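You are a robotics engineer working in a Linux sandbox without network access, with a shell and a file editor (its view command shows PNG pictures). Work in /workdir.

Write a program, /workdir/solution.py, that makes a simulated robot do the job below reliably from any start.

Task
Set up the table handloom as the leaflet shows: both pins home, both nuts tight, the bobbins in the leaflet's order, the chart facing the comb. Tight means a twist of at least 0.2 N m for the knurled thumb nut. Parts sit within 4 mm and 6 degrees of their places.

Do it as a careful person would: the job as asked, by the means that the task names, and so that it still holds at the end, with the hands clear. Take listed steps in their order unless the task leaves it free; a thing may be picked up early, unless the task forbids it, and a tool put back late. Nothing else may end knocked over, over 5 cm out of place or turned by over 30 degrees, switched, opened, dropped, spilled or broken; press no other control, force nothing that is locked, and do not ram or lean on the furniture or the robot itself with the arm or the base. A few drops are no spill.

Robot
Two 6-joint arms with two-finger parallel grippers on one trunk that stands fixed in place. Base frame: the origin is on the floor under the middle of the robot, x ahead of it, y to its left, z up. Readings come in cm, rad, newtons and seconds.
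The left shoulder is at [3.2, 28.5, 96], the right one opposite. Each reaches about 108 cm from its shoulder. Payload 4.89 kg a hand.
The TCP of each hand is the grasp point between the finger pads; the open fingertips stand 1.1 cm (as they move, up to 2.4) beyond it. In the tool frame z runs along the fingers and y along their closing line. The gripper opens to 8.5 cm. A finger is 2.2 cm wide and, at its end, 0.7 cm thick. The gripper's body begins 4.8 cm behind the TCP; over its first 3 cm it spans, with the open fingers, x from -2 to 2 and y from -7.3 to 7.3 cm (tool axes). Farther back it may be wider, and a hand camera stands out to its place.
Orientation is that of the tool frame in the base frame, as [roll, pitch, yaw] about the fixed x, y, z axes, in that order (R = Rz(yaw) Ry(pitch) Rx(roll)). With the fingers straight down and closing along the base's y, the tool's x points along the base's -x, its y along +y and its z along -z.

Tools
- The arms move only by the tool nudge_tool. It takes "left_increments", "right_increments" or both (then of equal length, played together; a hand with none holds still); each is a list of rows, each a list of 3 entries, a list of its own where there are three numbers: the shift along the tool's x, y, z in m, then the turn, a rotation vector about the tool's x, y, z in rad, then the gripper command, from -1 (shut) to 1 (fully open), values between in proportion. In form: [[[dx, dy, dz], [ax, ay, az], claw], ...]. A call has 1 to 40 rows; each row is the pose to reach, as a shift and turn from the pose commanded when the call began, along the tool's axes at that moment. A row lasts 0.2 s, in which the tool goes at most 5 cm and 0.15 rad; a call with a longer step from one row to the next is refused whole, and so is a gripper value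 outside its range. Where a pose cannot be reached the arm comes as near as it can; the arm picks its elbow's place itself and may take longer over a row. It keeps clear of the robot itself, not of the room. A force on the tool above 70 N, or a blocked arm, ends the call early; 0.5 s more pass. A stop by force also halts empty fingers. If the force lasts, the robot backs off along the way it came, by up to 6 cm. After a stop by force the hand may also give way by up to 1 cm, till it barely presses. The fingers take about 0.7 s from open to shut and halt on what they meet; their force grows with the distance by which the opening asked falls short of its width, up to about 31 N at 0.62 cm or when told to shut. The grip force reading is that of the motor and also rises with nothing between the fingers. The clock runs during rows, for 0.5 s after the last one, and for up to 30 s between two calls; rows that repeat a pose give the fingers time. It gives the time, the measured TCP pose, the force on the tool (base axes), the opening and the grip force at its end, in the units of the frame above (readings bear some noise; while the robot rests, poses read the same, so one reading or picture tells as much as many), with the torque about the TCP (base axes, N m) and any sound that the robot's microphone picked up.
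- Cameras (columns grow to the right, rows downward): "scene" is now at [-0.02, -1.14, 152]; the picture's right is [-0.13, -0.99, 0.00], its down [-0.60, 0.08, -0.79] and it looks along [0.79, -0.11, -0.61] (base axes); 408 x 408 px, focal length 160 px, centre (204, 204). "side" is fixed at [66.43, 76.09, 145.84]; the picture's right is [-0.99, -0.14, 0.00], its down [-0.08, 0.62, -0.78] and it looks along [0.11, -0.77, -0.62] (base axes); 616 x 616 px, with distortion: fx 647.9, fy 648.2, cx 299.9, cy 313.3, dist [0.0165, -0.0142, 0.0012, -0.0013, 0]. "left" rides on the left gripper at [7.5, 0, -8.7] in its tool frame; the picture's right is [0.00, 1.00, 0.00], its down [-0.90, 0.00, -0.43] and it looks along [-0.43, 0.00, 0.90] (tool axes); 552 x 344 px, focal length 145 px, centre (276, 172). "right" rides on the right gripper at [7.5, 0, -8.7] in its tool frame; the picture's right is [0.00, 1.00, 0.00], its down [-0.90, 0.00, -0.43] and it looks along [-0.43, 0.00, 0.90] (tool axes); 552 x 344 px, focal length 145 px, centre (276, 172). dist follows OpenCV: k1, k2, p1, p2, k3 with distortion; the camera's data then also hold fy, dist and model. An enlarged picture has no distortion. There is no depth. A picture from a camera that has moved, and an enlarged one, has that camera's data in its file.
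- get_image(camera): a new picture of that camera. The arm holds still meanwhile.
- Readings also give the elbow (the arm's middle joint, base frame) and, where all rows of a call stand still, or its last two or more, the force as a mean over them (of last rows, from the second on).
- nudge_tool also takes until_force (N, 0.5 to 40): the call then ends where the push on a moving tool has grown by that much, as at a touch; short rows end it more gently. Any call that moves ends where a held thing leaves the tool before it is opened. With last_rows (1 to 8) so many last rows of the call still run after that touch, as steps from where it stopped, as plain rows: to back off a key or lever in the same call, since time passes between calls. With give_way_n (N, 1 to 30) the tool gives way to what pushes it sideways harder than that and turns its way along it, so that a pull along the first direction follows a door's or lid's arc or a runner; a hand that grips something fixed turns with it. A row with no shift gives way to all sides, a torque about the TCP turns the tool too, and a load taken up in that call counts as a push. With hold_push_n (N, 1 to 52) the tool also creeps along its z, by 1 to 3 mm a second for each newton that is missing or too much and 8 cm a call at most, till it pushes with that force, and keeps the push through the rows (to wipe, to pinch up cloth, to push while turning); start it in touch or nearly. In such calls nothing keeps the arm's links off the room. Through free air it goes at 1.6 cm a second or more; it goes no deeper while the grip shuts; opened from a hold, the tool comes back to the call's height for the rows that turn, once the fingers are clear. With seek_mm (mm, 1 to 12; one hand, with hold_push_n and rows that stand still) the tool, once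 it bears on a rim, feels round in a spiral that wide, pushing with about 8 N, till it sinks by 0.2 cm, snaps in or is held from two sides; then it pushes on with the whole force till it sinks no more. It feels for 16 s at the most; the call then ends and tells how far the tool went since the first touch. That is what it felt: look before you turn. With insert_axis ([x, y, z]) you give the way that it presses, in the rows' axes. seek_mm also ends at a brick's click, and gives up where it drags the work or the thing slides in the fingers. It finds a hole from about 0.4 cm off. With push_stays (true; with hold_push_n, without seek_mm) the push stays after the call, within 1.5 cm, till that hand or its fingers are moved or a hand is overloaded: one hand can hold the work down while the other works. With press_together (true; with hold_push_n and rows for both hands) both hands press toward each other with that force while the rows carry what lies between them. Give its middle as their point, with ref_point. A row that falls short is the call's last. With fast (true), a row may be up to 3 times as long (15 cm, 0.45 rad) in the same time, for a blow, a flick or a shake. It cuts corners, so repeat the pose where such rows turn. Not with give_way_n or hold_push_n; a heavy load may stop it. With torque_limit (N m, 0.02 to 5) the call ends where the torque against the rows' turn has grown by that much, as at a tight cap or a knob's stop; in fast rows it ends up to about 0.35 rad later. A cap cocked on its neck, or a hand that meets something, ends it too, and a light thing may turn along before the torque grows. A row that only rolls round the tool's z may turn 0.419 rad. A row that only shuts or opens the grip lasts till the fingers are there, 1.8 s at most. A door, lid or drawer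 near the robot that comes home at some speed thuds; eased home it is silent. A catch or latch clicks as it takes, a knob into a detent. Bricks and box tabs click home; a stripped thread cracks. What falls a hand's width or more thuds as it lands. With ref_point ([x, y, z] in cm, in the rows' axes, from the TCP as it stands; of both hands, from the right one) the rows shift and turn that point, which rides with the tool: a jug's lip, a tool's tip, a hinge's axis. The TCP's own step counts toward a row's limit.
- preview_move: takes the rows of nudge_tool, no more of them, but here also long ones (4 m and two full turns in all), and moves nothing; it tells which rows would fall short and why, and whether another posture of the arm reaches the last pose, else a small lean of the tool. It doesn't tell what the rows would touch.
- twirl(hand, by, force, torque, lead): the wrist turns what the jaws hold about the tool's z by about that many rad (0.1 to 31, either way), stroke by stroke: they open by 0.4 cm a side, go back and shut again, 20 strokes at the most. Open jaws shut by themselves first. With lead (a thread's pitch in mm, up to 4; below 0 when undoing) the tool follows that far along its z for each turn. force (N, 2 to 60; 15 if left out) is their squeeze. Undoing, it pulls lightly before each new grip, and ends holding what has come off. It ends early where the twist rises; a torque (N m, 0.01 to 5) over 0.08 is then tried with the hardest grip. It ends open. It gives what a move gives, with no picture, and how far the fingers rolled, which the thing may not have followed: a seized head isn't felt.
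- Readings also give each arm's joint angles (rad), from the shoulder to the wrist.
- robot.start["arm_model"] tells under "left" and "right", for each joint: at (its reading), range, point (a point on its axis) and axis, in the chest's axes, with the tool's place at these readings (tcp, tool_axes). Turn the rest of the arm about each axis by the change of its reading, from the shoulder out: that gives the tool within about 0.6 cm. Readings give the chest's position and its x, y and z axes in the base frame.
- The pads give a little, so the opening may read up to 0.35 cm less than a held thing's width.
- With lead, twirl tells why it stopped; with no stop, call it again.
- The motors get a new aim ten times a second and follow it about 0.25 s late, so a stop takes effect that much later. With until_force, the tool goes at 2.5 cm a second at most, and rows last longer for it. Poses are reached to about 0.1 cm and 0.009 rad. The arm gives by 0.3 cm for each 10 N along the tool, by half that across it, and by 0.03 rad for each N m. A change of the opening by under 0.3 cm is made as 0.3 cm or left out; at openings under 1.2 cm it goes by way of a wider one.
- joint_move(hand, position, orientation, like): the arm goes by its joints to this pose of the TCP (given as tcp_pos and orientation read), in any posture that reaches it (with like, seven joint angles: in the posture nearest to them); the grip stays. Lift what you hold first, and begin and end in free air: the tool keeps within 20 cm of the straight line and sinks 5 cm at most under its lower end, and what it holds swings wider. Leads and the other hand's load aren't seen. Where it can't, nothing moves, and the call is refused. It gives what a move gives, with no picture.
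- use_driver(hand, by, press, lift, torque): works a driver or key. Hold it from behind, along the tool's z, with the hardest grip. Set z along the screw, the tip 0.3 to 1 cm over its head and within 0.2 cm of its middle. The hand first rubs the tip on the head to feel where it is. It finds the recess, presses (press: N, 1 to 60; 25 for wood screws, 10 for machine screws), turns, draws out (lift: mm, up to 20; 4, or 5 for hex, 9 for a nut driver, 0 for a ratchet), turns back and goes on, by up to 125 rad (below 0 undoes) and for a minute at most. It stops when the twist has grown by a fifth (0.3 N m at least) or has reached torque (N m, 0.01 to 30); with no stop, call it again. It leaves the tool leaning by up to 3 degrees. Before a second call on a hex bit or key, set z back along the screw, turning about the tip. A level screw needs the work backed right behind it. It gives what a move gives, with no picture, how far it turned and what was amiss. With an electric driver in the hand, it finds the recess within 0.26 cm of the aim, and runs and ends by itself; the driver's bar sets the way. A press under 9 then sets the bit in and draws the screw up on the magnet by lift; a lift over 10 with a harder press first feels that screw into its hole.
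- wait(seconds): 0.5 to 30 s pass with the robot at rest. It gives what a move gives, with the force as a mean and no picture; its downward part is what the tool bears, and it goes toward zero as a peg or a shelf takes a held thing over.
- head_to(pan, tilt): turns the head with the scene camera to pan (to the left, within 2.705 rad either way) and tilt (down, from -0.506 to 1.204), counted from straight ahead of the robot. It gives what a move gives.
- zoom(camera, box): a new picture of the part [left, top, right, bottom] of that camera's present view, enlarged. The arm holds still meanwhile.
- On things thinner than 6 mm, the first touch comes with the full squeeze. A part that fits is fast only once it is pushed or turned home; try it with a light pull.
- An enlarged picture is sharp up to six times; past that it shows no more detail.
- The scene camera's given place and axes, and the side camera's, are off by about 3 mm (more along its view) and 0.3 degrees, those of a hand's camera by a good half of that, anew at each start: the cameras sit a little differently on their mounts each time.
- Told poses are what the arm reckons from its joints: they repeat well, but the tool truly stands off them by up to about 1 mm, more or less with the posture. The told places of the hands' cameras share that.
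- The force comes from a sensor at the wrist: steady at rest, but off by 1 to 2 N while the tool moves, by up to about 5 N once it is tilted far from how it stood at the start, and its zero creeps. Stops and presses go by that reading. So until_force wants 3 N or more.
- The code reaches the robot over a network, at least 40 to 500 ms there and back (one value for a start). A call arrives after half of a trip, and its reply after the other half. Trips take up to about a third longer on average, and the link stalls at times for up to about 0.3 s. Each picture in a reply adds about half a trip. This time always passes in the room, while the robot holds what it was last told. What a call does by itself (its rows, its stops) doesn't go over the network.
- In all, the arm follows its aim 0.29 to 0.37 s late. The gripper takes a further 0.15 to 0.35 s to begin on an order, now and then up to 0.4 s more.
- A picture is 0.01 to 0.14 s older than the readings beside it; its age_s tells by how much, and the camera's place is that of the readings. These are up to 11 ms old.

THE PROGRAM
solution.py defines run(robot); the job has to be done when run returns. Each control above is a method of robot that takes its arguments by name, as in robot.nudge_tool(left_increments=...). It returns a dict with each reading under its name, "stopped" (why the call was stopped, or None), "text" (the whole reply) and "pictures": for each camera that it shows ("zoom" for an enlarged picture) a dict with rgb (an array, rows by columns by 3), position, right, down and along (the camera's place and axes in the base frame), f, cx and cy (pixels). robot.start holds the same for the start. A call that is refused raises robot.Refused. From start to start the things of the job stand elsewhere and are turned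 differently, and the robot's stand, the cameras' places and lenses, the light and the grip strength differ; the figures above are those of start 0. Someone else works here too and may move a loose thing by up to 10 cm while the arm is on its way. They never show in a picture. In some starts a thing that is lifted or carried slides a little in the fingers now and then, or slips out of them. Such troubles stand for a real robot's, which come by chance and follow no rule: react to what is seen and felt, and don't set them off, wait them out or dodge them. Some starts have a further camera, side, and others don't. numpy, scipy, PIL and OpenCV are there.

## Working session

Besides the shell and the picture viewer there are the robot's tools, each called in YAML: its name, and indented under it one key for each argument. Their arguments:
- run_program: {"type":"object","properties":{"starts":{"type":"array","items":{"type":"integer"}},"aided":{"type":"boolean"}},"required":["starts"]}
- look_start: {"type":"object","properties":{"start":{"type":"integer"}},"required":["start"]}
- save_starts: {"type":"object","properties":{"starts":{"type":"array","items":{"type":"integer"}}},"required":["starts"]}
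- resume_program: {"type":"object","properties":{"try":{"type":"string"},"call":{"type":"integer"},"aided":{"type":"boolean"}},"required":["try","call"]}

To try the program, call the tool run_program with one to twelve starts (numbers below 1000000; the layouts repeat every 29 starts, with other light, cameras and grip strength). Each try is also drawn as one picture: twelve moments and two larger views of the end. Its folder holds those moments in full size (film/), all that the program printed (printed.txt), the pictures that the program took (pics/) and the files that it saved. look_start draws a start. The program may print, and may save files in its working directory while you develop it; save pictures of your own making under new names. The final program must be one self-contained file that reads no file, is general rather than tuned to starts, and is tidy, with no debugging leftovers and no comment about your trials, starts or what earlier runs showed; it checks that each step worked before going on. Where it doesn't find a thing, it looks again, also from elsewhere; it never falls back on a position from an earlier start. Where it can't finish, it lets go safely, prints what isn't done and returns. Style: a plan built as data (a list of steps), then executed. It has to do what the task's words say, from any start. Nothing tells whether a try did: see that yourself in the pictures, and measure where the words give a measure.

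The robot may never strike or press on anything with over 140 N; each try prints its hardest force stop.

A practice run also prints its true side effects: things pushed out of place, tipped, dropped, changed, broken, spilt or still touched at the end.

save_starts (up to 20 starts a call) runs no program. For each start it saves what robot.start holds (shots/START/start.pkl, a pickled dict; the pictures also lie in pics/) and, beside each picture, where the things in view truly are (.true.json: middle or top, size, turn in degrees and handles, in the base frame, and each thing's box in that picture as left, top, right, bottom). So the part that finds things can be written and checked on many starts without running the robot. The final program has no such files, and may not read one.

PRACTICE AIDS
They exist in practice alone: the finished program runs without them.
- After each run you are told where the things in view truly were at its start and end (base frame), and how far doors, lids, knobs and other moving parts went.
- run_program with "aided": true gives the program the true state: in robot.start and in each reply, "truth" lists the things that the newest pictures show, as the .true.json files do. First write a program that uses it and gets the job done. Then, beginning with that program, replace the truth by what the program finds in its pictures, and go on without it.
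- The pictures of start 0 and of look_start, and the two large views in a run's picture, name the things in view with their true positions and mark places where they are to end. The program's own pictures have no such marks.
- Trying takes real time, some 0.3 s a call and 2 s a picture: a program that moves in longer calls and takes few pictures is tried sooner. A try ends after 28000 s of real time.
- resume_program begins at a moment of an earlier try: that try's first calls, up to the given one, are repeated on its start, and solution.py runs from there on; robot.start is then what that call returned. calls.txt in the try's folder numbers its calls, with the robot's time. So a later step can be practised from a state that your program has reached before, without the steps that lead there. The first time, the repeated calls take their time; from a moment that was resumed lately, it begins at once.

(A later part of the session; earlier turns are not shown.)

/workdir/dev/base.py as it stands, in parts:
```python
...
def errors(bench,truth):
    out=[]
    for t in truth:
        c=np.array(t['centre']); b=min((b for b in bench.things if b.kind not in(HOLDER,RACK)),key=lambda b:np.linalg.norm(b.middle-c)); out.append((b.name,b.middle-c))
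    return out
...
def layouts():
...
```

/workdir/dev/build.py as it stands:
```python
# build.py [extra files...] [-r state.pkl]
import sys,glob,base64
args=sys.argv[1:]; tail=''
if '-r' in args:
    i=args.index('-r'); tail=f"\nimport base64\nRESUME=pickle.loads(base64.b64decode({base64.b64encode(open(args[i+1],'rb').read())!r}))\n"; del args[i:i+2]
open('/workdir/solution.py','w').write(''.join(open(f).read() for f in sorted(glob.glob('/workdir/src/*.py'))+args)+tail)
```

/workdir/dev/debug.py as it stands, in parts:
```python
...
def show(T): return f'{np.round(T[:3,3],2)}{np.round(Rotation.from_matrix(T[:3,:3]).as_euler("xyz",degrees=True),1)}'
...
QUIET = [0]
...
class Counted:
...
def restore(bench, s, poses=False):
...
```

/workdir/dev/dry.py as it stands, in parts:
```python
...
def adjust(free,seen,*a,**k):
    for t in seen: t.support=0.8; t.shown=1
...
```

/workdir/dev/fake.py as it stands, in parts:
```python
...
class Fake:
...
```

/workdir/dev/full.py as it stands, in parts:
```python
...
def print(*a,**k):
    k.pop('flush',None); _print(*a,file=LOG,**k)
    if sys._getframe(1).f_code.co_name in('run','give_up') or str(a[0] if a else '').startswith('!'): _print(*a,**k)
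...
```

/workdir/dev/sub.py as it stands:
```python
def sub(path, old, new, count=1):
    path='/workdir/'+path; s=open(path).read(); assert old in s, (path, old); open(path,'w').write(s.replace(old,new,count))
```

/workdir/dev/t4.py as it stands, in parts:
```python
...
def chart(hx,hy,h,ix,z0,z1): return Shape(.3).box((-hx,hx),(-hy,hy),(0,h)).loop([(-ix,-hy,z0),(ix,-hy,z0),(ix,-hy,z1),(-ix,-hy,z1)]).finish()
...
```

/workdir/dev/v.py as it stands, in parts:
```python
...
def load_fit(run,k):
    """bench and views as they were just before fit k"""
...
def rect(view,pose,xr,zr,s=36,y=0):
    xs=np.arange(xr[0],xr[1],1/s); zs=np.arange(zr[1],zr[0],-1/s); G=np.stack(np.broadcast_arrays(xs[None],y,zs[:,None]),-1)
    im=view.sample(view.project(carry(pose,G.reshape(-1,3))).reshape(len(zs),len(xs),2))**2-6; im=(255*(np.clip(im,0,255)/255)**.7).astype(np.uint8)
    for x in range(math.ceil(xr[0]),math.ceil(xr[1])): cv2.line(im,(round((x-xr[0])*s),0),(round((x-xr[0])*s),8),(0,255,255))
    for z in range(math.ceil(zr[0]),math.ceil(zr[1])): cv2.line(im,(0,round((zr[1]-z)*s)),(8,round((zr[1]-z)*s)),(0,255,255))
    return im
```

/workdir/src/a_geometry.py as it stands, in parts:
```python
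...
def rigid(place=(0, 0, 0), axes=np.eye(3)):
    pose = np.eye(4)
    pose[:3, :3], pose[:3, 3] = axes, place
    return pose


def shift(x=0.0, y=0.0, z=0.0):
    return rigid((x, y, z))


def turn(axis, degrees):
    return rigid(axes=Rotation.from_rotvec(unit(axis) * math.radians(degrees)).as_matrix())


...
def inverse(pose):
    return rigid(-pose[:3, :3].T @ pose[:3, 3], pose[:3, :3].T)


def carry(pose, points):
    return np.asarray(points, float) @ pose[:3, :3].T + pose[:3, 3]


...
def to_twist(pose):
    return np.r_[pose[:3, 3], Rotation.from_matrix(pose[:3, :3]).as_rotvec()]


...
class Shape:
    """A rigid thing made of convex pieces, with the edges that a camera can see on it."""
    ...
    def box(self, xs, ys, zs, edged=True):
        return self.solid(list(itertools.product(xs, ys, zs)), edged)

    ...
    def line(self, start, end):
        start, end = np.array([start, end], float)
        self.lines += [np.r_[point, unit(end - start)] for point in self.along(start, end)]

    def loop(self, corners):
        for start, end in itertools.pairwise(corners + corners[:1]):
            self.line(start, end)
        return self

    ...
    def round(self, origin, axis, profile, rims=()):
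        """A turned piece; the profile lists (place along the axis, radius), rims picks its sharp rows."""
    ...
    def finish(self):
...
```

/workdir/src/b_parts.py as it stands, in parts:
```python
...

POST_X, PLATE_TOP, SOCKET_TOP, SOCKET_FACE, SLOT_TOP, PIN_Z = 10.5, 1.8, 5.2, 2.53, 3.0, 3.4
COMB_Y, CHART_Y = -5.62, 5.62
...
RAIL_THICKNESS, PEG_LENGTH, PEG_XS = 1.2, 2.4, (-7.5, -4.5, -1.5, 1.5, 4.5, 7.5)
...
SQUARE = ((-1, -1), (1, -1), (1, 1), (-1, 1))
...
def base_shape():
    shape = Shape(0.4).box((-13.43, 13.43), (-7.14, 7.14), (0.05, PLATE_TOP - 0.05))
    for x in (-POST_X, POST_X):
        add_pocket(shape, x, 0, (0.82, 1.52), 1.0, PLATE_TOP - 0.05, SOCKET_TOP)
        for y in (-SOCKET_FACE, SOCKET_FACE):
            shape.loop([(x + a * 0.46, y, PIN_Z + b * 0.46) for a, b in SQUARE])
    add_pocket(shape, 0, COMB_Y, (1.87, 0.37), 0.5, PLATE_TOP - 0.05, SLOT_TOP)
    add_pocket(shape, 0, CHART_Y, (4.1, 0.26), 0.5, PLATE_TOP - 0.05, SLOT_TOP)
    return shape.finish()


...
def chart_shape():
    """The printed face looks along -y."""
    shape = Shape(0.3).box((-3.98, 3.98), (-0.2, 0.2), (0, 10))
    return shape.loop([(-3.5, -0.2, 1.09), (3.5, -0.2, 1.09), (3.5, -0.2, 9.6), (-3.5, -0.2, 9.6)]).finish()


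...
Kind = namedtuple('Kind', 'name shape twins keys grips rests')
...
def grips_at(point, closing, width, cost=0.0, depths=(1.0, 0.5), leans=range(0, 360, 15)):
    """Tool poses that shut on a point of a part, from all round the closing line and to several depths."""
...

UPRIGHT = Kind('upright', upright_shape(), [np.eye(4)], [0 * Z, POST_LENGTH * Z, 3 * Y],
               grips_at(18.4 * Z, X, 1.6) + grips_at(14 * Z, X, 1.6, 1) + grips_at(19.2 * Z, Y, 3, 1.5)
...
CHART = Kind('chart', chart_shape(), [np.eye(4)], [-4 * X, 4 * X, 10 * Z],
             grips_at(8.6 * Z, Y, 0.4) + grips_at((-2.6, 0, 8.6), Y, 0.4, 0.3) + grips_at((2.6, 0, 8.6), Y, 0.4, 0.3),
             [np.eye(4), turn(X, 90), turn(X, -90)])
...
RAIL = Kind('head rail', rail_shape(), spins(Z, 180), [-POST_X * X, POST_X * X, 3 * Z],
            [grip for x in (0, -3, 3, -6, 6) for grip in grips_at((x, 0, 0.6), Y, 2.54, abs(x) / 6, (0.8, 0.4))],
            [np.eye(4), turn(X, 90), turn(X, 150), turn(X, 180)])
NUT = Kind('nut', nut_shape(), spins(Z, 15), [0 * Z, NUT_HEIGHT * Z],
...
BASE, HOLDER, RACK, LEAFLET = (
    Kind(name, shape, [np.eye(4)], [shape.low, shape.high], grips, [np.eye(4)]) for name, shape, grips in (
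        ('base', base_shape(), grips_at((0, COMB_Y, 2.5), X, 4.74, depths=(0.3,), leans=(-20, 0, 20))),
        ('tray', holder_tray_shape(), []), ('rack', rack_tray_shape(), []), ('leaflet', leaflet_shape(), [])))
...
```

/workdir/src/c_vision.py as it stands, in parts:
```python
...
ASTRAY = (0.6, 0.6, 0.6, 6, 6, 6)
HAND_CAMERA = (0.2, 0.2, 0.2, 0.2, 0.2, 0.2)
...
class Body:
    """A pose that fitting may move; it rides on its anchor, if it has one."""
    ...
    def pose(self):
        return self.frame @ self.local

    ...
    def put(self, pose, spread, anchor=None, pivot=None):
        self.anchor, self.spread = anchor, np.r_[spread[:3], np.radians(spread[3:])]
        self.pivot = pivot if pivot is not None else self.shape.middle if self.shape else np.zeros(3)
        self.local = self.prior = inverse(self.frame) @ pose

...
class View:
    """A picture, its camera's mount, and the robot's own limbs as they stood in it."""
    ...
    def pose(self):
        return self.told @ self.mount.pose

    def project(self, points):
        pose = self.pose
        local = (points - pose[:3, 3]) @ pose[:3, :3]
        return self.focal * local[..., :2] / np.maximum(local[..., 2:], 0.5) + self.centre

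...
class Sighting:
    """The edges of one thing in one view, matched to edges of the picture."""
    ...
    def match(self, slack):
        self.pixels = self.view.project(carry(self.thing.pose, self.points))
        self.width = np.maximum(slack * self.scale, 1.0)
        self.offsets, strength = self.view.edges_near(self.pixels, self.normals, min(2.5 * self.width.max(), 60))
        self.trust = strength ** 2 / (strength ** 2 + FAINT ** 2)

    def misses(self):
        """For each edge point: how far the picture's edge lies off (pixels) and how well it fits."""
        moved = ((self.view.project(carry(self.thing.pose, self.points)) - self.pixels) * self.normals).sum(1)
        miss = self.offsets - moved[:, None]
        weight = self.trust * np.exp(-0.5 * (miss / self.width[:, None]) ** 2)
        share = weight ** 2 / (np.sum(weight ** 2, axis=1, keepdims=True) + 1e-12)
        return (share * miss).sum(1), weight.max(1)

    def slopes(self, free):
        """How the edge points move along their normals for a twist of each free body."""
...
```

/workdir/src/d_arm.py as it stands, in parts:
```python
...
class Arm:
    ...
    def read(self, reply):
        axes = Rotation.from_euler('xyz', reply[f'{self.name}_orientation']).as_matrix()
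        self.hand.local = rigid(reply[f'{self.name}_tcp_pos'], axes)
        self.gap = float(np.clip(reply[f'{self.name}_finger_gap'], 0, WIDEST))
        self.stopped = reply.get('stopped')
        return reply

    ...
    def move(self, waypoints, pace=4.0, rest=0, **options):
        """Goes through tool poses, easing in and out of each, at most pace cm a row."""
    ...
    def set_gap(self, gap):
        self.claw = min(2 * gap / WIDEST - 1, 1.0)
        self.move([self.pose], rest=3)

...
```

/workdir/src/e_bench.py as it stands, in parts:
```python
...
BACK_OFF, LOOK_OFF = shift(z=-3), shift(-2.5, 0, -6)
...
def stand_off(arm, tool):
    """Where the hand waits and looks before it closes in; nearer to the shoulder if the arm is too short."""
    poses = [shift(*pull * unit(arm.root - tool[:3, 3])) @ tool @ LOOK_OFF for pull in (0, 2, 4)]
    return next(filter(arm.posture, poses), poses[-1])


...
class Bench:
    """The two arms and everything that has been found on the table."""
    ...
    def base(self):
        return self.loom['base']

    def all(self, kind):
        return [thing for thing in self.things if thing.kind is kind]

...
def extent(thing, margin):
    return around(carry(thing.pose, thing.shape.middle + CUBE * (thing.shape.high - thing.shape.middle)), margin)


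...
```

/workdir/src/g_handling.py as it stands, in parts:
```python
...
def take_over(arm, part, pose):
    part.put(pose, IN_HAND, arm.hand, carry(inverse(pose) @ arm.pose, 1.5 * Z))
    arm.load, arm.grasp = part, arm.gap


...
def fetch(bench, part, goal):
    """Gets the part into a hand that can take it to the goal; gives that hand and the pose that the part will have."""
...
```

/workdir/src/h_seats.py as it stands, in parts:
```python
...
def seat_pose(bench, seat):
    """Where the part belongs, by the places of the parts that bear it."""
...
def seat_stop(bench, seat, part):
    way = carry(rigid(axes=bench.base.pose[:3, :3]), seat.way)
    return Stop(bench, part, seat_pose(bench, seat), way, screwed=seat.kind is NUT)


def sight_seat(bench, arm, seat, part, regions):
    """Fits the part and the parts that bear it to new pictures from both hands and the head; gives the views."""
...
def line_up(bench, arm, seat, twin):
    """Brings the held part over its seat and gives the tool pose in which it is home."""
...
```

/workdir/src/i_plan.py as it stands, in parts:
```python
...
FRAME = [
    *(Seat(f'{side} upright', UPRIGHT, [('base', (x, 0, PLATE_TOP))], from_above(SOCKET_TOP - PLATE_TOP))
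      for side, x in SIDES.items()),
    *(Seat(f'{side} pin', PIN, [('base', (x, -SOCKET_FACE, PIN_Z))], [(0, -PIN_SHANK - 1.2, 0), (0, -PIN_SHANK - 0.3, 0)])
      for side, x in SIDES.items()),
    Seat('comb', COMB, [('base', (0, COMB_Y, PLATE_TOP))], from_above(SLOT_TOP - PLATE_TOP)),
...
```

View /tmp/a.png

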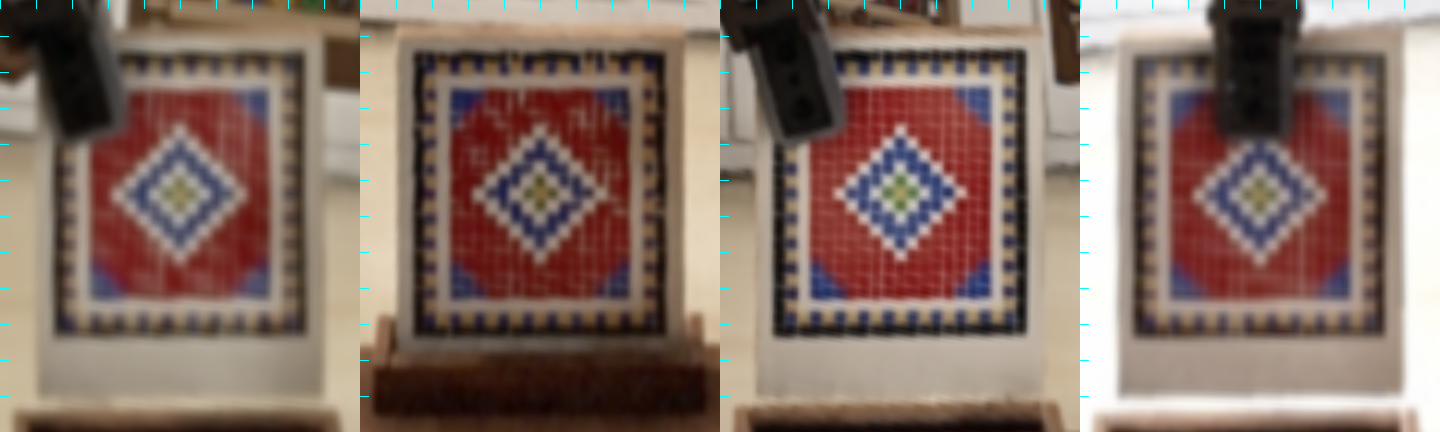

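```bash
cd /workdir; python3 - <<'EOF'
exec(open('dev/sub.py').read())
sub('src/b_parts.py','''    return shape.loop([(-3.5, -0.2, 1.09), (3.5, -0.2, 1.09), (3.5, -0.2, 9.6), (-3.5, -0.2, 9.6)]).finish()''','''    for wide, high in ((3.5, 3.93), (2.47, 2.92)):
        shape.loop([(a * wide, -0.2, 5.63 + b * high) for a, b in SQUARE])
    return shape.loop([(0.93 * (a + b), -0.2, 5.63 + 0.93 * (a - b)) for a, b in SQUARE]).finish()''')
sub('src/b_parts.py','''            [grip for x in (0, -3, 3, -6, 6) for grip in grips_at((x, 0, 0.6), Y, 2.54, abs(x) / 6, (0.8, 0.4))],
            [np.eye(4), turn(X, 90), turn(X, 150), turn(X, 180)])''','''            [grip for x in (0, -3, 3, -6, 6) for grip in rail_grips(x)], [turn(X, roll) for roll in (0, 90, 120, 150, 180)])''')
sub('src/b_parts.py','''UPRIGHT = Kind(''','''def rail_grips(x):
    """Across the head rail's width; for a rail that has rolled over, across its corners or by an edge."""
    middle, cost, tilts = np.array([x, 0, RAIL_THICKNESS / 2]), abs(x) / 6, (0, -20, 20)
    grips = grips_at(middle, Y, 2.54, cost, (0.8, 0.4), tilts + (-40, 40, 160, 180, 200))
    for roll in (-25, 25):
        grips += [grip._replace(pose=shift(*middle) @ turn(X, roll) @ grip.pose)
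                  for grip in grips_at(0 * X, Y, 2.7, cost + 2, (0.7, 0.4), np.add(tilts, 180))]
    for roll in (-90, 90):
        grips += [grip._replace(pose=shift(*middle) @ turn(X, roll) @ grip.pose)
                  for grip in grips_at(0.95 * Z, Y, RAIL_THICKNESS, cost + 1, (0.5,), tilts)]
    return grips


UPRIGHT = Kind(''')
sub('src/b_parts.py','POST_X, PLATE_TOP, SOCKET_TOP, SOCKET_FACE, SLOT_TOP, PIN_Z = 10.5, 1.8, 5.2, 2.53, 3.0, 3.4','POST_X, PLATE_TOP, SOCKET_TOP, SOCKET_FACE, SLOT_TOP, PIN_Z = 10.5, 1.8, 5.2, 2.58, 3.0, 3.38')
sub('src/b_parts.py','''        for y in (-SOCKET_FACE, SOCKET_FACE):
''','''        for y in (-2.53, 2.53):
''')
EOF
cat > dev/exp3.py <<'EOF'
def run(robot):
    robot=Counted(robot); bench=Bench(robot); seat=FRAME[5]; chart=bench.all(CHART)[0]
    def tell(tag):
        r=robot.zoom(camera='scene',box=[150,170,270,290]); T={t['name']:t for t in r['truth']}
        c,b=T.get('carpet chart'),T.get('loom base')
        _print(tag,np.array(c['centre'])-b['centre'],'tilt',c['tilt'],'base',b['centre'][:2],end=' | ')
    goal=seat_stop(bench,seat,chart); arm,pose=fetch(bench,chart,goal); twin=inverse(goal.pose)@pose
    for dy,over,back in((0,.12,0),(.1,.12,0),(-.1,.12,0),(0,.3,0),(0,-.1,0),(0,.3,.1),(.2,.12,0)):
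        home=line_up(bench,arm,seat,twin); way=seat_stop(bench,seat,chart).way; home=shift(x=dy)@home
        r=arm.move([shift(*o)@home for o in [*way[1:],-over*Z]],pace=.5,until_force=5)
        if back: r=arm.move([shift(z=back)@arm.pose],pace=.5)
        _print('\n',dy,over,back,'err',arm.pose[:3,3]-home[:3,3],'F',r[arm.name+'_contact_force'],end=' '); tell('held')
        arm.load=None; chart.put(chart.pose,ASTRAY); at=arm.pose.copy(); arm.set_gap(1.8); tell('open')
        arm.move([arm.pose@BACK_OFF,stand_off(arm,arm.pose)],pace=1.5); tell('off')
        sight_seat(bench,arm,seat,chart,[extent(chart,2)]); _print('seen',chart.middle-bench.base.middle,round(chart.support,2),end='')
        arm.set_gap(3.4); arm.move([at@BACK_OFF,at],pace=1); arm.set_gap(0); take_over(arm,chart,seat_pose(bench,seat)); arm.move([shift(z=3)@arm.pose],pace=1)
EOF
python3 dev/build.py dev/debug.py dev/full.py dev/exp3.py -r runs/017_start0/state_116.pkl
```

```text
(no output)
```

resume_program:
  try: "017_start0"
  call: 116
  aided: true

```text
start 0: the program ran to its end; ended at 423 s after 130 calls; force stops 0; side effects: none; picture: runs/018_start0/film.png
truly, at the start (base frame, cm): loom base middle [80.5, -7.0, 76.6], turned -90.0 degrees; locking pin middle [68.1, 30.1, 75.4], turned -5.0 degrees; loom upright middle [89.7, 17.3, 85.7], turned -95.0 degrees; locking pin middle [67.0, 16.7, 75.4], turned -5.0 degrees; loom upright middle [90.7, 30.3, 85.7], turned -95.0 degrees; warp beam middle [80.1, -33.9, 76.7], turned 5.0 degrees; warp beam middle [80.5, -38.9, 76.7], turned 5.0 degrees; head rail middle [85.1, -28.7, 77.4], turned 1.0 degrees; heddle rod middle [88.6, -49.2, 75.9], turned -159.0 degrees; red wool bobbin middle [73.7, 20.9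, 76.4], turned -95.0 degrees; blue wool bobbin middle [73.3, 16.6, 76.4], turned -95.0 degrees; yellow wool bobbin middle [74.4, 29.7, 76.4], turned -95.0 degrees; cream wool bobbin middle [74.8, 34.1, 76.4], turned -95.0 degrees; green wool bobbin middle [73.0, 12.2, 76.4], turned -95.0 degrees; black wool bobbin middle [74.1, 25.3, 76.4], turned -95.0 degrees; carpet chart middle [82.0, 28.5, 79.6], turned -95.0 degrees
truly, at the end (base frame, cm): loom base middle [80.6, -7.0, 76.6], turned -90.0 degrees; locking pin middle [79.6, -17.5, 77.3], turned -90.0 degrees; loom upright middle [80.7, 3.5, 86.9], turned -90.0 degrees; locking pin middle [79.7, 3.5, 77.3], turned -90.0 degrees; loom upright middle [80.5, -17.5, 86.9], turned -90.0 degrees; warp beam middle [80.1, -33.9, 76.7], turned 5.0 degrees; warp beam middle [80.5, -38.9, 76.7], turned 5.0 degrees; head rail middle [85.1, -28.7, 77.4], turned 1.0 degrees; heddle rod middle [88.6, -49.2, 75.9], turned -159.0 degrees; red wool bobbin middle [73.7, 20.9, 76.4], turned -95.0 degrees; blue wool bobbin middle [73.3, 16.6, 76.4], turned -95.0 degrees; yellow wool bobbin middle [74.4, 29.7, 76.4], turned -95.0 degrees; cream wool bobbin middle [74.8, 34.1, 76.4], turned -95.0 degrees; green wool bobbin middle [73.0, 12.2, 76.4], turned -95.0 degrees; black wool bobbin middle [74.1, 25.3, 76.4], turned -95.0 degrees; carpet chart middle [86.3, -7.0, 80.8], turned -91.0 degrees

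 0 0.12 0 err [0.02 0.01 0.08] F [-0.7, -0.7, 2.5] held [5.7 0.  4.2] tilt 0 base [80.6, -7.0] | open [ 5.7 -0.1  4.2] tilt 0 base [80.6, -7.0] | off [ 5.7 -0.1  4.2] tilt 0 base [80.6, -7.0] | seen [ 5.71 -0.06  4.18] 0.72
 0.1 0.12 0 err [-0.02 -0.    1.43] F [-0.8, -0.7, 1.2] held [ 5.8 -0.1  5.6] tilt 0 base [80.6, -7.0] | open [ 5.7 -0.1  4.2] tilt 0 base [80.6, -7.0] | off [ 5.7 -0.1  4.2] tilt 0 base [80.6, -7.0] | seen [ 5.82 -0.04  5.13] 0.52
 -0.1 0.12 0 err [ 0.01 -0.02  0.09] F [-1.2, 0.6, 4.2] held [ 5.7 -0.1  4.2] tilt 0 base [80.6, -7.0] | open [ 5.7 -0.1  4.2] tilt 0 base [80.6, -7.0] | off [ 5.7 -0.1  4.2] tilt 0 base [80.6, -7.0] | seen [ 5.73 -0.06  4.18] 0.73
 0 0.3 0 err [-0.03 -0.04  0.11] F [-0.3, -0.6, 1.0] held [ 5.7 -0.1  4.2] tilt 0 base [80.6, -7.0] | open [ 5.4 -0.1  4.2] tilt 5 base [80.6, -7.0] | off [ 5.3 -0.1  4.2] tilt 5 base [80.6, -7.0] | seen [ 5.54 -0.12  4.12] 0.53
 0 -0.1 0 err [-0.02 -0.06  0.07] F [-0.2, -0.8, 0.1] held [ 5.7 -0.1  4.2] tilt 0 base [80.6, -7.0] | open [ 5.7 -0.1  4.2] tilt 0 base [80.6, -7.0] | off [ 5.7 -0.1  4.2] tilt 0 base [80.6, -7.0] | seen [ 5.72 -0.1   4.18] 0.72
 0 0.3 0.1 err [0.07 0.03 1.54] F [-0.1, -1.2, -0.5] held [5.8 0.  5.7] tilt 0 base [80.6, -7.0] | open [5.7 0.  4.2] tilt 0 base [80.6, -7.0] | off [5.7 0.  4.2] tilt 0 base [80.6, -7.0] | seen [ 5.69 -0.02  5.27] 0.53
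 0.2 0.12 0 err [ 0.03 -0.04 -0.11] F [-1.4, -0.4, 0.8] held [5.7 0.  4.2] tilt 0 base [80.6, -7.0] | open [5.7 0.  4.2] tilt 0 base [80.6, -7.0] | off [5.7 0.  4.2] tilt 0 base [80.6, -7.0] | seen [ 5.72 -0.02  4.17] 0.7
```

```bash
cd /workdir; cat > /tmp/e.py <<'EOF'
exec(open('/workdir/dev/v.py').read()); QUIET[0]=1; LAY=layouts()
for s in(0,7,16,20):
    fs=sorted(glob.glob(f'runs/017_start{s}/state_*.pkl'),key=lambda f:int(f.split('_')[-1][:-4]))
    b=Bench(Fake(s)); restore(b,pickle.load(open(fs[2],'rb')))
    E=errors(b,[dict(centre=i[1]) for i in LAY[s]])
    print(s,' '.join(f'{n[:3]}{np.round(e*10).astype(int)}'.replace('  ',' ') for n,e in E))
    print('   ',[show(a.camera.mount.pose) for a in b.arms])
EOF
python3 /tmp/e.py; cat > /tmp/e2.py <<'EOF'
exec(open('/workdir/dev/v.py').read()); QUIET[0]=1
D=[]
for run,ks in(('017_start0',(4,5,8,12,20,21,24)),('017_start7',(4,9,13,21,22,25,26)),('017_start20',(4,5,9,13,22,23,26)),('017_start16',(6,7,10,14,25))):
    for k in ks:
        try:
            b,v,free,seen=load_fit(run,k)
            if len(v)>=3: adjust(free+[x.mount for x in v if x.free],seen,v,b.things); D.append((b,v))
        except Exception as e: pass
print(len(D))
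# residual displacement of each group of base edges, in the base's own frame
sh=BASE.shape; rows={}
for b,vs in D:
    for v in vs[:-1]:
        s=Sighting(v,b.base,b.things)
        if not len(s.points): continue
        s.match(0.07); miss,w=s.misses(); J=s.slopes([b.base])[:,:3]@b.base.pose[:3,:3]
        for p,m,ww,j,sc in zip(s.points,miss,w,J,s.scale):
            x,y,z=p
            if abs(y)>4.6 and abs(x)<4.8 and abs(y)<6.9: g=('chart' if y>0 else 'comb')+(' top' if z>2.95 else ' foot' if z<1.8 else ' mid')
            elif 8.5<abs(x)<12.5 and abs(y)<2.7: g=('sockL' if x<0 else 'sockR')+(' top' if z>5.15 else ' foot' if z<1.8 else ' mid')
            else: g='plate '+('top' if z>1.7 else 'foot' if z<.1 else 'mid')
            c={'cha':(0,CHART_Y),'com':(0,COMB_Y),'soc':(np.sign(x)*10.5,0),'pla':(0,0)}[g[:3]]
            rows.setdefault(g,[]).append(np.r_[j,j[0]*np.sign(x-c[0]),j[1]*np.sign(y-c[1]),m]*np.sqrt(ww)/sc)
for g,r in sorted(rows.items()):
    r=np.array(r); A,y=r[:,:5],r[:,5]; print(f'{g:12}',len(r),'shift',np.linalg.solve(A.T@A+2*np.eye(5),A.T@y).round(2),'(dx dy dz growx growy)')
EOF
python3 /tmp/e2.py
```

```text
0 bob[ 0 1 -1] bob[ 1 0 -1] cha[ 1 1 -1] bob[ 0 1 -1] bob[ 0 0 -1] hea[ 1 1 -1] rod[ 1 1 -1] pin[ 1 0 -1] pin[ 0 1 -1] bas[1 0 0] upr[ 0 1 -1] upr[ 0 1 -1] bob[ 0 1 -1] bea[ 1 0 -1] bea[ 1 0 -1] bob[ 0 1 -1]
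    ['[-0.05 -0.08  0.2 ][-0.1  0.1 -0.1]', '[-0.03 -0.03  0.  ][ 0.2  0.1 -0.1]']
7 bob[0 0 0] bob[ 0 0 -1] cha[ 1 0 -1] bob[0 0 0] bob[ 0 0 -1] hea[ 1 0 -2] rod[ 3 0 -2] pin[ 0 0 -1] pin[0 0 0] bas[1 0 0] upr[0 0 0] upr[0 0 0] bob[ 0 0 -1] bea[ 2 1 -2] bea[ 3 1 -2] bob[0 0 0]
    ['[-0.11 -0.14  0.03][-0.3  0.1 -0.1]', '[-0.   -0.41  0.49][-0.2  0.2 -0.2]']
16 bob[-2 1 0] bob[-1 1 0] cha[-3 1 0] bob[-2 1 0] bob[-1 1 0] hea[ 0 1 -1] rod[ 1 1 -1] pin[-1 1 0] pin[-2 1 0] bas[0 1 0] upr[-1 1 0] upr[-2 1 0] bob[-2 1 0] bea[ 0 1 -1] bea[ 0 1 -1] bob[-2 1 0]
    ['[ 0.09 -0.12  0.12][-0.2  0.2 -0. ]', '[-0.04  0.16  0.18][-0.2 -0.1 -0. ]']
20 bob[ 1 0 -1] bob[ 0 0 -1] cha[ 1 0 -1] bob[1 0 0] bob[ 0 0 -1] hea[ 0 1 -1] rod[-1 4 -1] pin[ 0 1 -1] pin[ 1 1 -1] bas[0 1 0] upr[ 1 -1 -1] upr[ 0 -1 0] bob[ 0 0 -1] bea[-2 1 2] bea[ 0 0 -2] bob[ 1 0 -1]
    ['[ 0.12  0.01 -0.23][ 0.1  0.1 -0. ]', '[0.19 0.03 0.22][ 0.2 -0.   0.1]']
26
chart foot   778 shift [ 0.03 -0.01  0.13  0.02  0.01] (dx dy dz growx growy)
chart mid    1288 shift [ 0.02  0.02 -0.06 -0.02 -0.  ] (dx dy dz growx growy)
chart top    1548 shift [ 0.01  0.05 -0.   -0.05 -0.03] (dx dy dz growx growy)
comb foot    537 shift [ 0.02 -0.03 -0.07 -0.04  0.01] (dx dy dz growx growy)
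comb mid     869 shift [-0.01 -0.05  0.19 -0.01  0.  ] (dx dy dz growx growy)
comb top     971 shift [ 0.   -0.06  0.04 -0.02 -0.  ] (dx dy dz growx growy)
plate foot   3008 shift [-0.02  0.02  0.03 -0.02 -0.02] (dx dy dz growx growy)
plate mid    292 shift [ 0.01  0.01  0.   -0.05  0.05] (dx dy dz growx growy)
plate top    5400 shift [-0.01 -0.01 -0.01 -0.01 -0.02] (dx dy dz growx growy)
sockL foot   642 shift [-0. -0.  0. -0.  0.] (dx dy dz growx growy)
sockL mid    1277 shift [ 0.02 -0.04  0.06 -0.01 -0.01] (dx dy dz growx growy)
sockL top    1274 shift [-0.01 -0.02 -0.02  0.01  0.03] (dx dy dz growx growy)
sockR foot   692 shift [ 0.02  0.   -0.03 -0.03 -0.  ] (dx dy dz growx growy)
sockR mid    1495 shift [ 0.02  0.02  0.02 -0.    0.01] (dx dy dz growx growy)
sockR top    1214 shift [ 0.01  0.01 -0.06  0.    0.02] (dx dy dz growx growy)
```

```bash
cd /workdir; cat > /tmp/e.py <<'EOF'
exec(open('/workdir/dev/v.py').read()); QUIET[0]=1
acc=[];gaps=[]
for d in sorted(glob.glob('shots/*/start.pkl')):
    st=pickle.load(open(d,'rb'))
    for n in('left','right'):
        p=st['pictures'][n]; T=rigid(st[n+'_tcp_pos'],Rotation.from_euler('xyz',st[n+'_orientation']).as_matrix())
        v=View(dict(p,rgb=np.float32(p['rgb'])),Body(np.eye(4)),[]); gaps.append((st[n+'_finger_gap'],p['f'],*np.shape(p['rgb'])[:2],*(inverse(T)@v.told)[:3,3]))
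        acc.append(rect(v,T@shift(x=1.1)@turn(Z,90),(-7.5,7.5),(-4,2.5),s=50))
g=np.array(gaps); print(g.min(0),g.max(0))
cv2.imwrite('/tmp/a.png',np.vstack([np.hstack([np.mean(acc,0).astype(np.uint8),acc[0]]),np.hstack([acc[7],acc[20]])])[...,::-1])
EOF
python3 /tmp/e.py
```

```text
[  8.51 144.8  344.   552.     7.38  -0.12  -8.77] [  8.53 144.8  344.   552.     7.66   0.15  -8.68]
```

View /tmp/a.png

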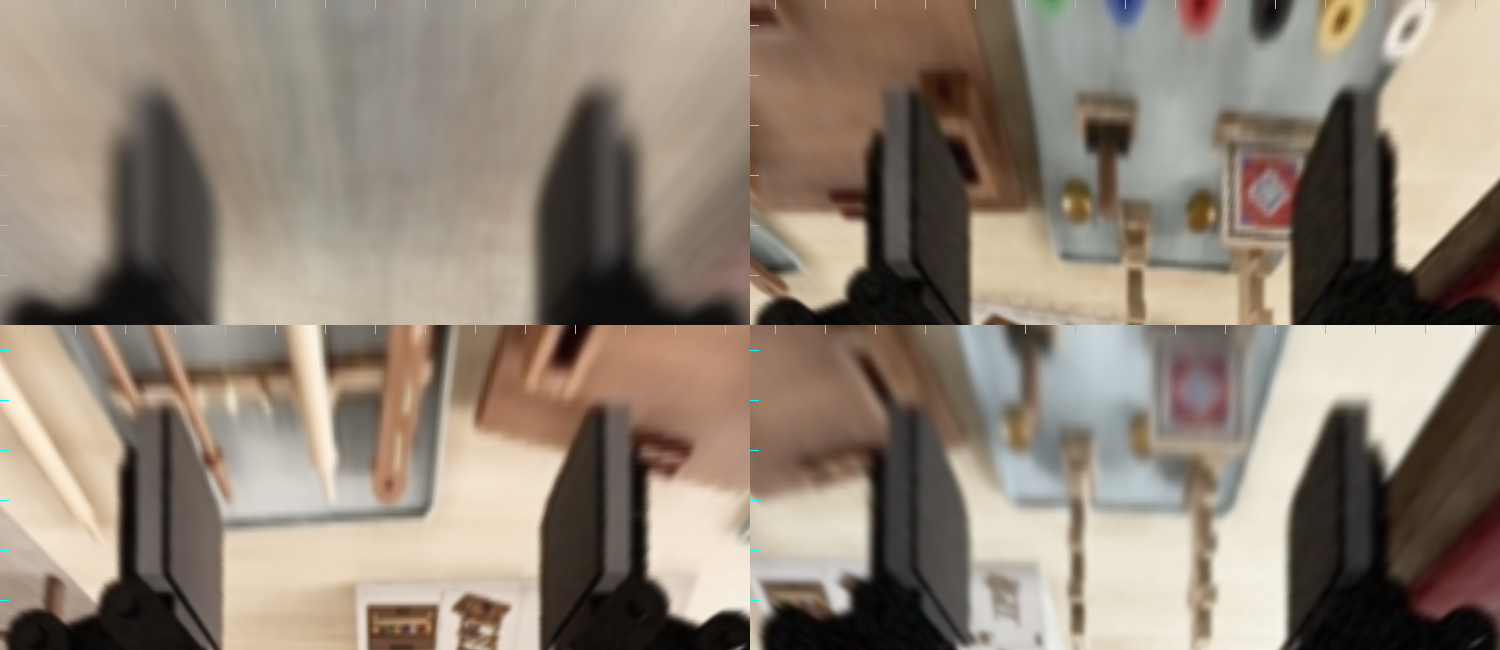

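```bash
cd /workdir; cat > /tmp/e.py <<'EOF'
exec(open('/workdir/dev/v.py').read()); QUIET[0]=1
V=[]
for d in sorted(glob.glob('shots/*/start.pkl')):
    st=pickle.load(open(d,'rb'))
    for n in('left','right'):
        p=st['pictures'][n]; T=rigid(st[n+'_tcp_pos'],Rotation.from_euler('xyz',st[n+'_orientation']).as_matrix())
        V.append((int(d.split('/')[1]),n,View(dict(p,rgb=np.float32(p['rgb'])),Body(np.eye(4),HAND_CAMERA),[]),T))
def pads(a,b,c,t,t2):
    s=Shape(0.1).box((-1,1),(-1,1),(-30,-29),False)
    for k in(-1,1):
        s.line((-a,k*b,t2-2.5),(-a,k*b,t2-.15)); s.line((-a+.15,k*b,t2),(a-.15,k*b,t2)); s.line((a,k*(b+.1),t),(a,k*(c-.1),t)); s.line((a,k*c,t-.6),(a,k*c,t-.1))
    return s.finish()
P=np.array([1.1,4.25,4.85,0.72,0.72])
for it in range(4):
    sh=pads(*P); M=[];R=[[],[],[],[]];S=[]
    for s,n,v,T in V:
        v.mount.put(np.eye(4),HAND_CAMERA); b=Body(T,shape=sh); sg,=adjust([v.mount],[b],[v],[],(0.3,0.2,0.15,0.08,0.08,0.06)); M.append(to_twist(v.mount.pose)); S.append(b.support)
        keep=v.mount.local; sg.match(0.08); miss,w=sg.misses(); target=sg.pixels+miss[:,None]*sg.normals
        v.mount.local=np.eye(4); px=lambda Q:v.project(carry(T,pads(*Q).edges[:,:3])) if 0 else None
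        p=sg.points; grp=np.where(p[:,0]<-P[0]+.01,0,np.where(p[:,0]<P[0]-.01,1,np.where(p[:,2]>P[3]-.01,2,3)))
        d=np.zeros_like(p); d[grp==0,1]=np.sign(p[grp==0,1]); d[grp==3,1]=np.sign(p[grp==3,1]); d[grp==1,2]=1; d[grp==2,2]=1
        J=((v.project(carry(T,p+.01*d))-v.project(carry(T,p)))*sg.normals).sum(1)/.01; r=((target-v.project(carry(T,p)))*sg.normals).sum(1)/J
        for g in range(4):
            if w[grp==g].sum()>1: R[g].append(np.average(r[grp==g],weights=w[grp==g]))
        v.mount.local=keep
    M=np.array(M); m=[np.mean(r) for r in R]; print(P,'mean',M.mean(0)[:3],'sd',M.std(0)[:3],'res',np.array(m),'sd',np.array([np.std(r) for r in R]),'support',np.percentile(S,[0,10,50]))
    db=m[0]; P=P+[0,db,m[3],m[2],m[1]]
for (s,n,v,T),m in zip(V,M):
    if s in(0,7,16,20): print(s,n,m[:3],np.degrees(m[3:]))
EOF
python3 /tmp/e.py
```

```text
[1.1  4.25 4.85 0.72 0.72] mean [-0.01  0.16 -0.19] sd [0.12 0.12 0.2 ] res [0.05 0.26 0.36 0.02] sd [0.08 0.19 0.21 0.13] support [0.59 0.62 0.68]
[1.1  4.3  4.87 1.08 0.98] mean [-0.01  0.04 -0.1 ] sd [0.12 0.12 0.21] res [ 0.    0.11  0.11 -0.02] sd [0.08 0.2  0.21 0.13] support [0.57 0.61 0.67]
[1.1  4.3  4.85 1.19 1.09] mean [-0.01  0.   -0.02] sd [0.12 0.12 0.21] res [ 0.    0.01  0.01 -0.01] sd [0.08 0.2  0.22 0.13] support [0.57 0.6  0.66]
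[1.1  4.3  4.84 1.2  1.09] mean [-0.01 -0.   -0.01] sd [0.12 0.12 0.21] res [ 0.    0.   -0.   -0.01] sd [0.08 0.2  0.22 0.13] support [0.57 0.62 0.67]
0 left [-0.11  0.01  0.02] [-0.   -0.03 -0.01]
0 right [-0.04 -0.12 -0.12] [ 0.02 -0.02 -0.03]
16 left [0.04 0.07 0.15] [-0.    0.02 -0.01]
16 right [-0.17  0.21  0.05] [-0.03 -0.06 -0.04]
20 left [ 0.23 -0.11 -0.42] [-0.    0.02 -0.09]
20 right [0.13 0.07 0.13] [-0.    0.02 -0.02]
7 left [-0.01 -0.    0.08] [ 0.   -0.   -0.02]
7 right [-0.03 -0.29  0.29] [ 0.06 -0.01  0.03]
```

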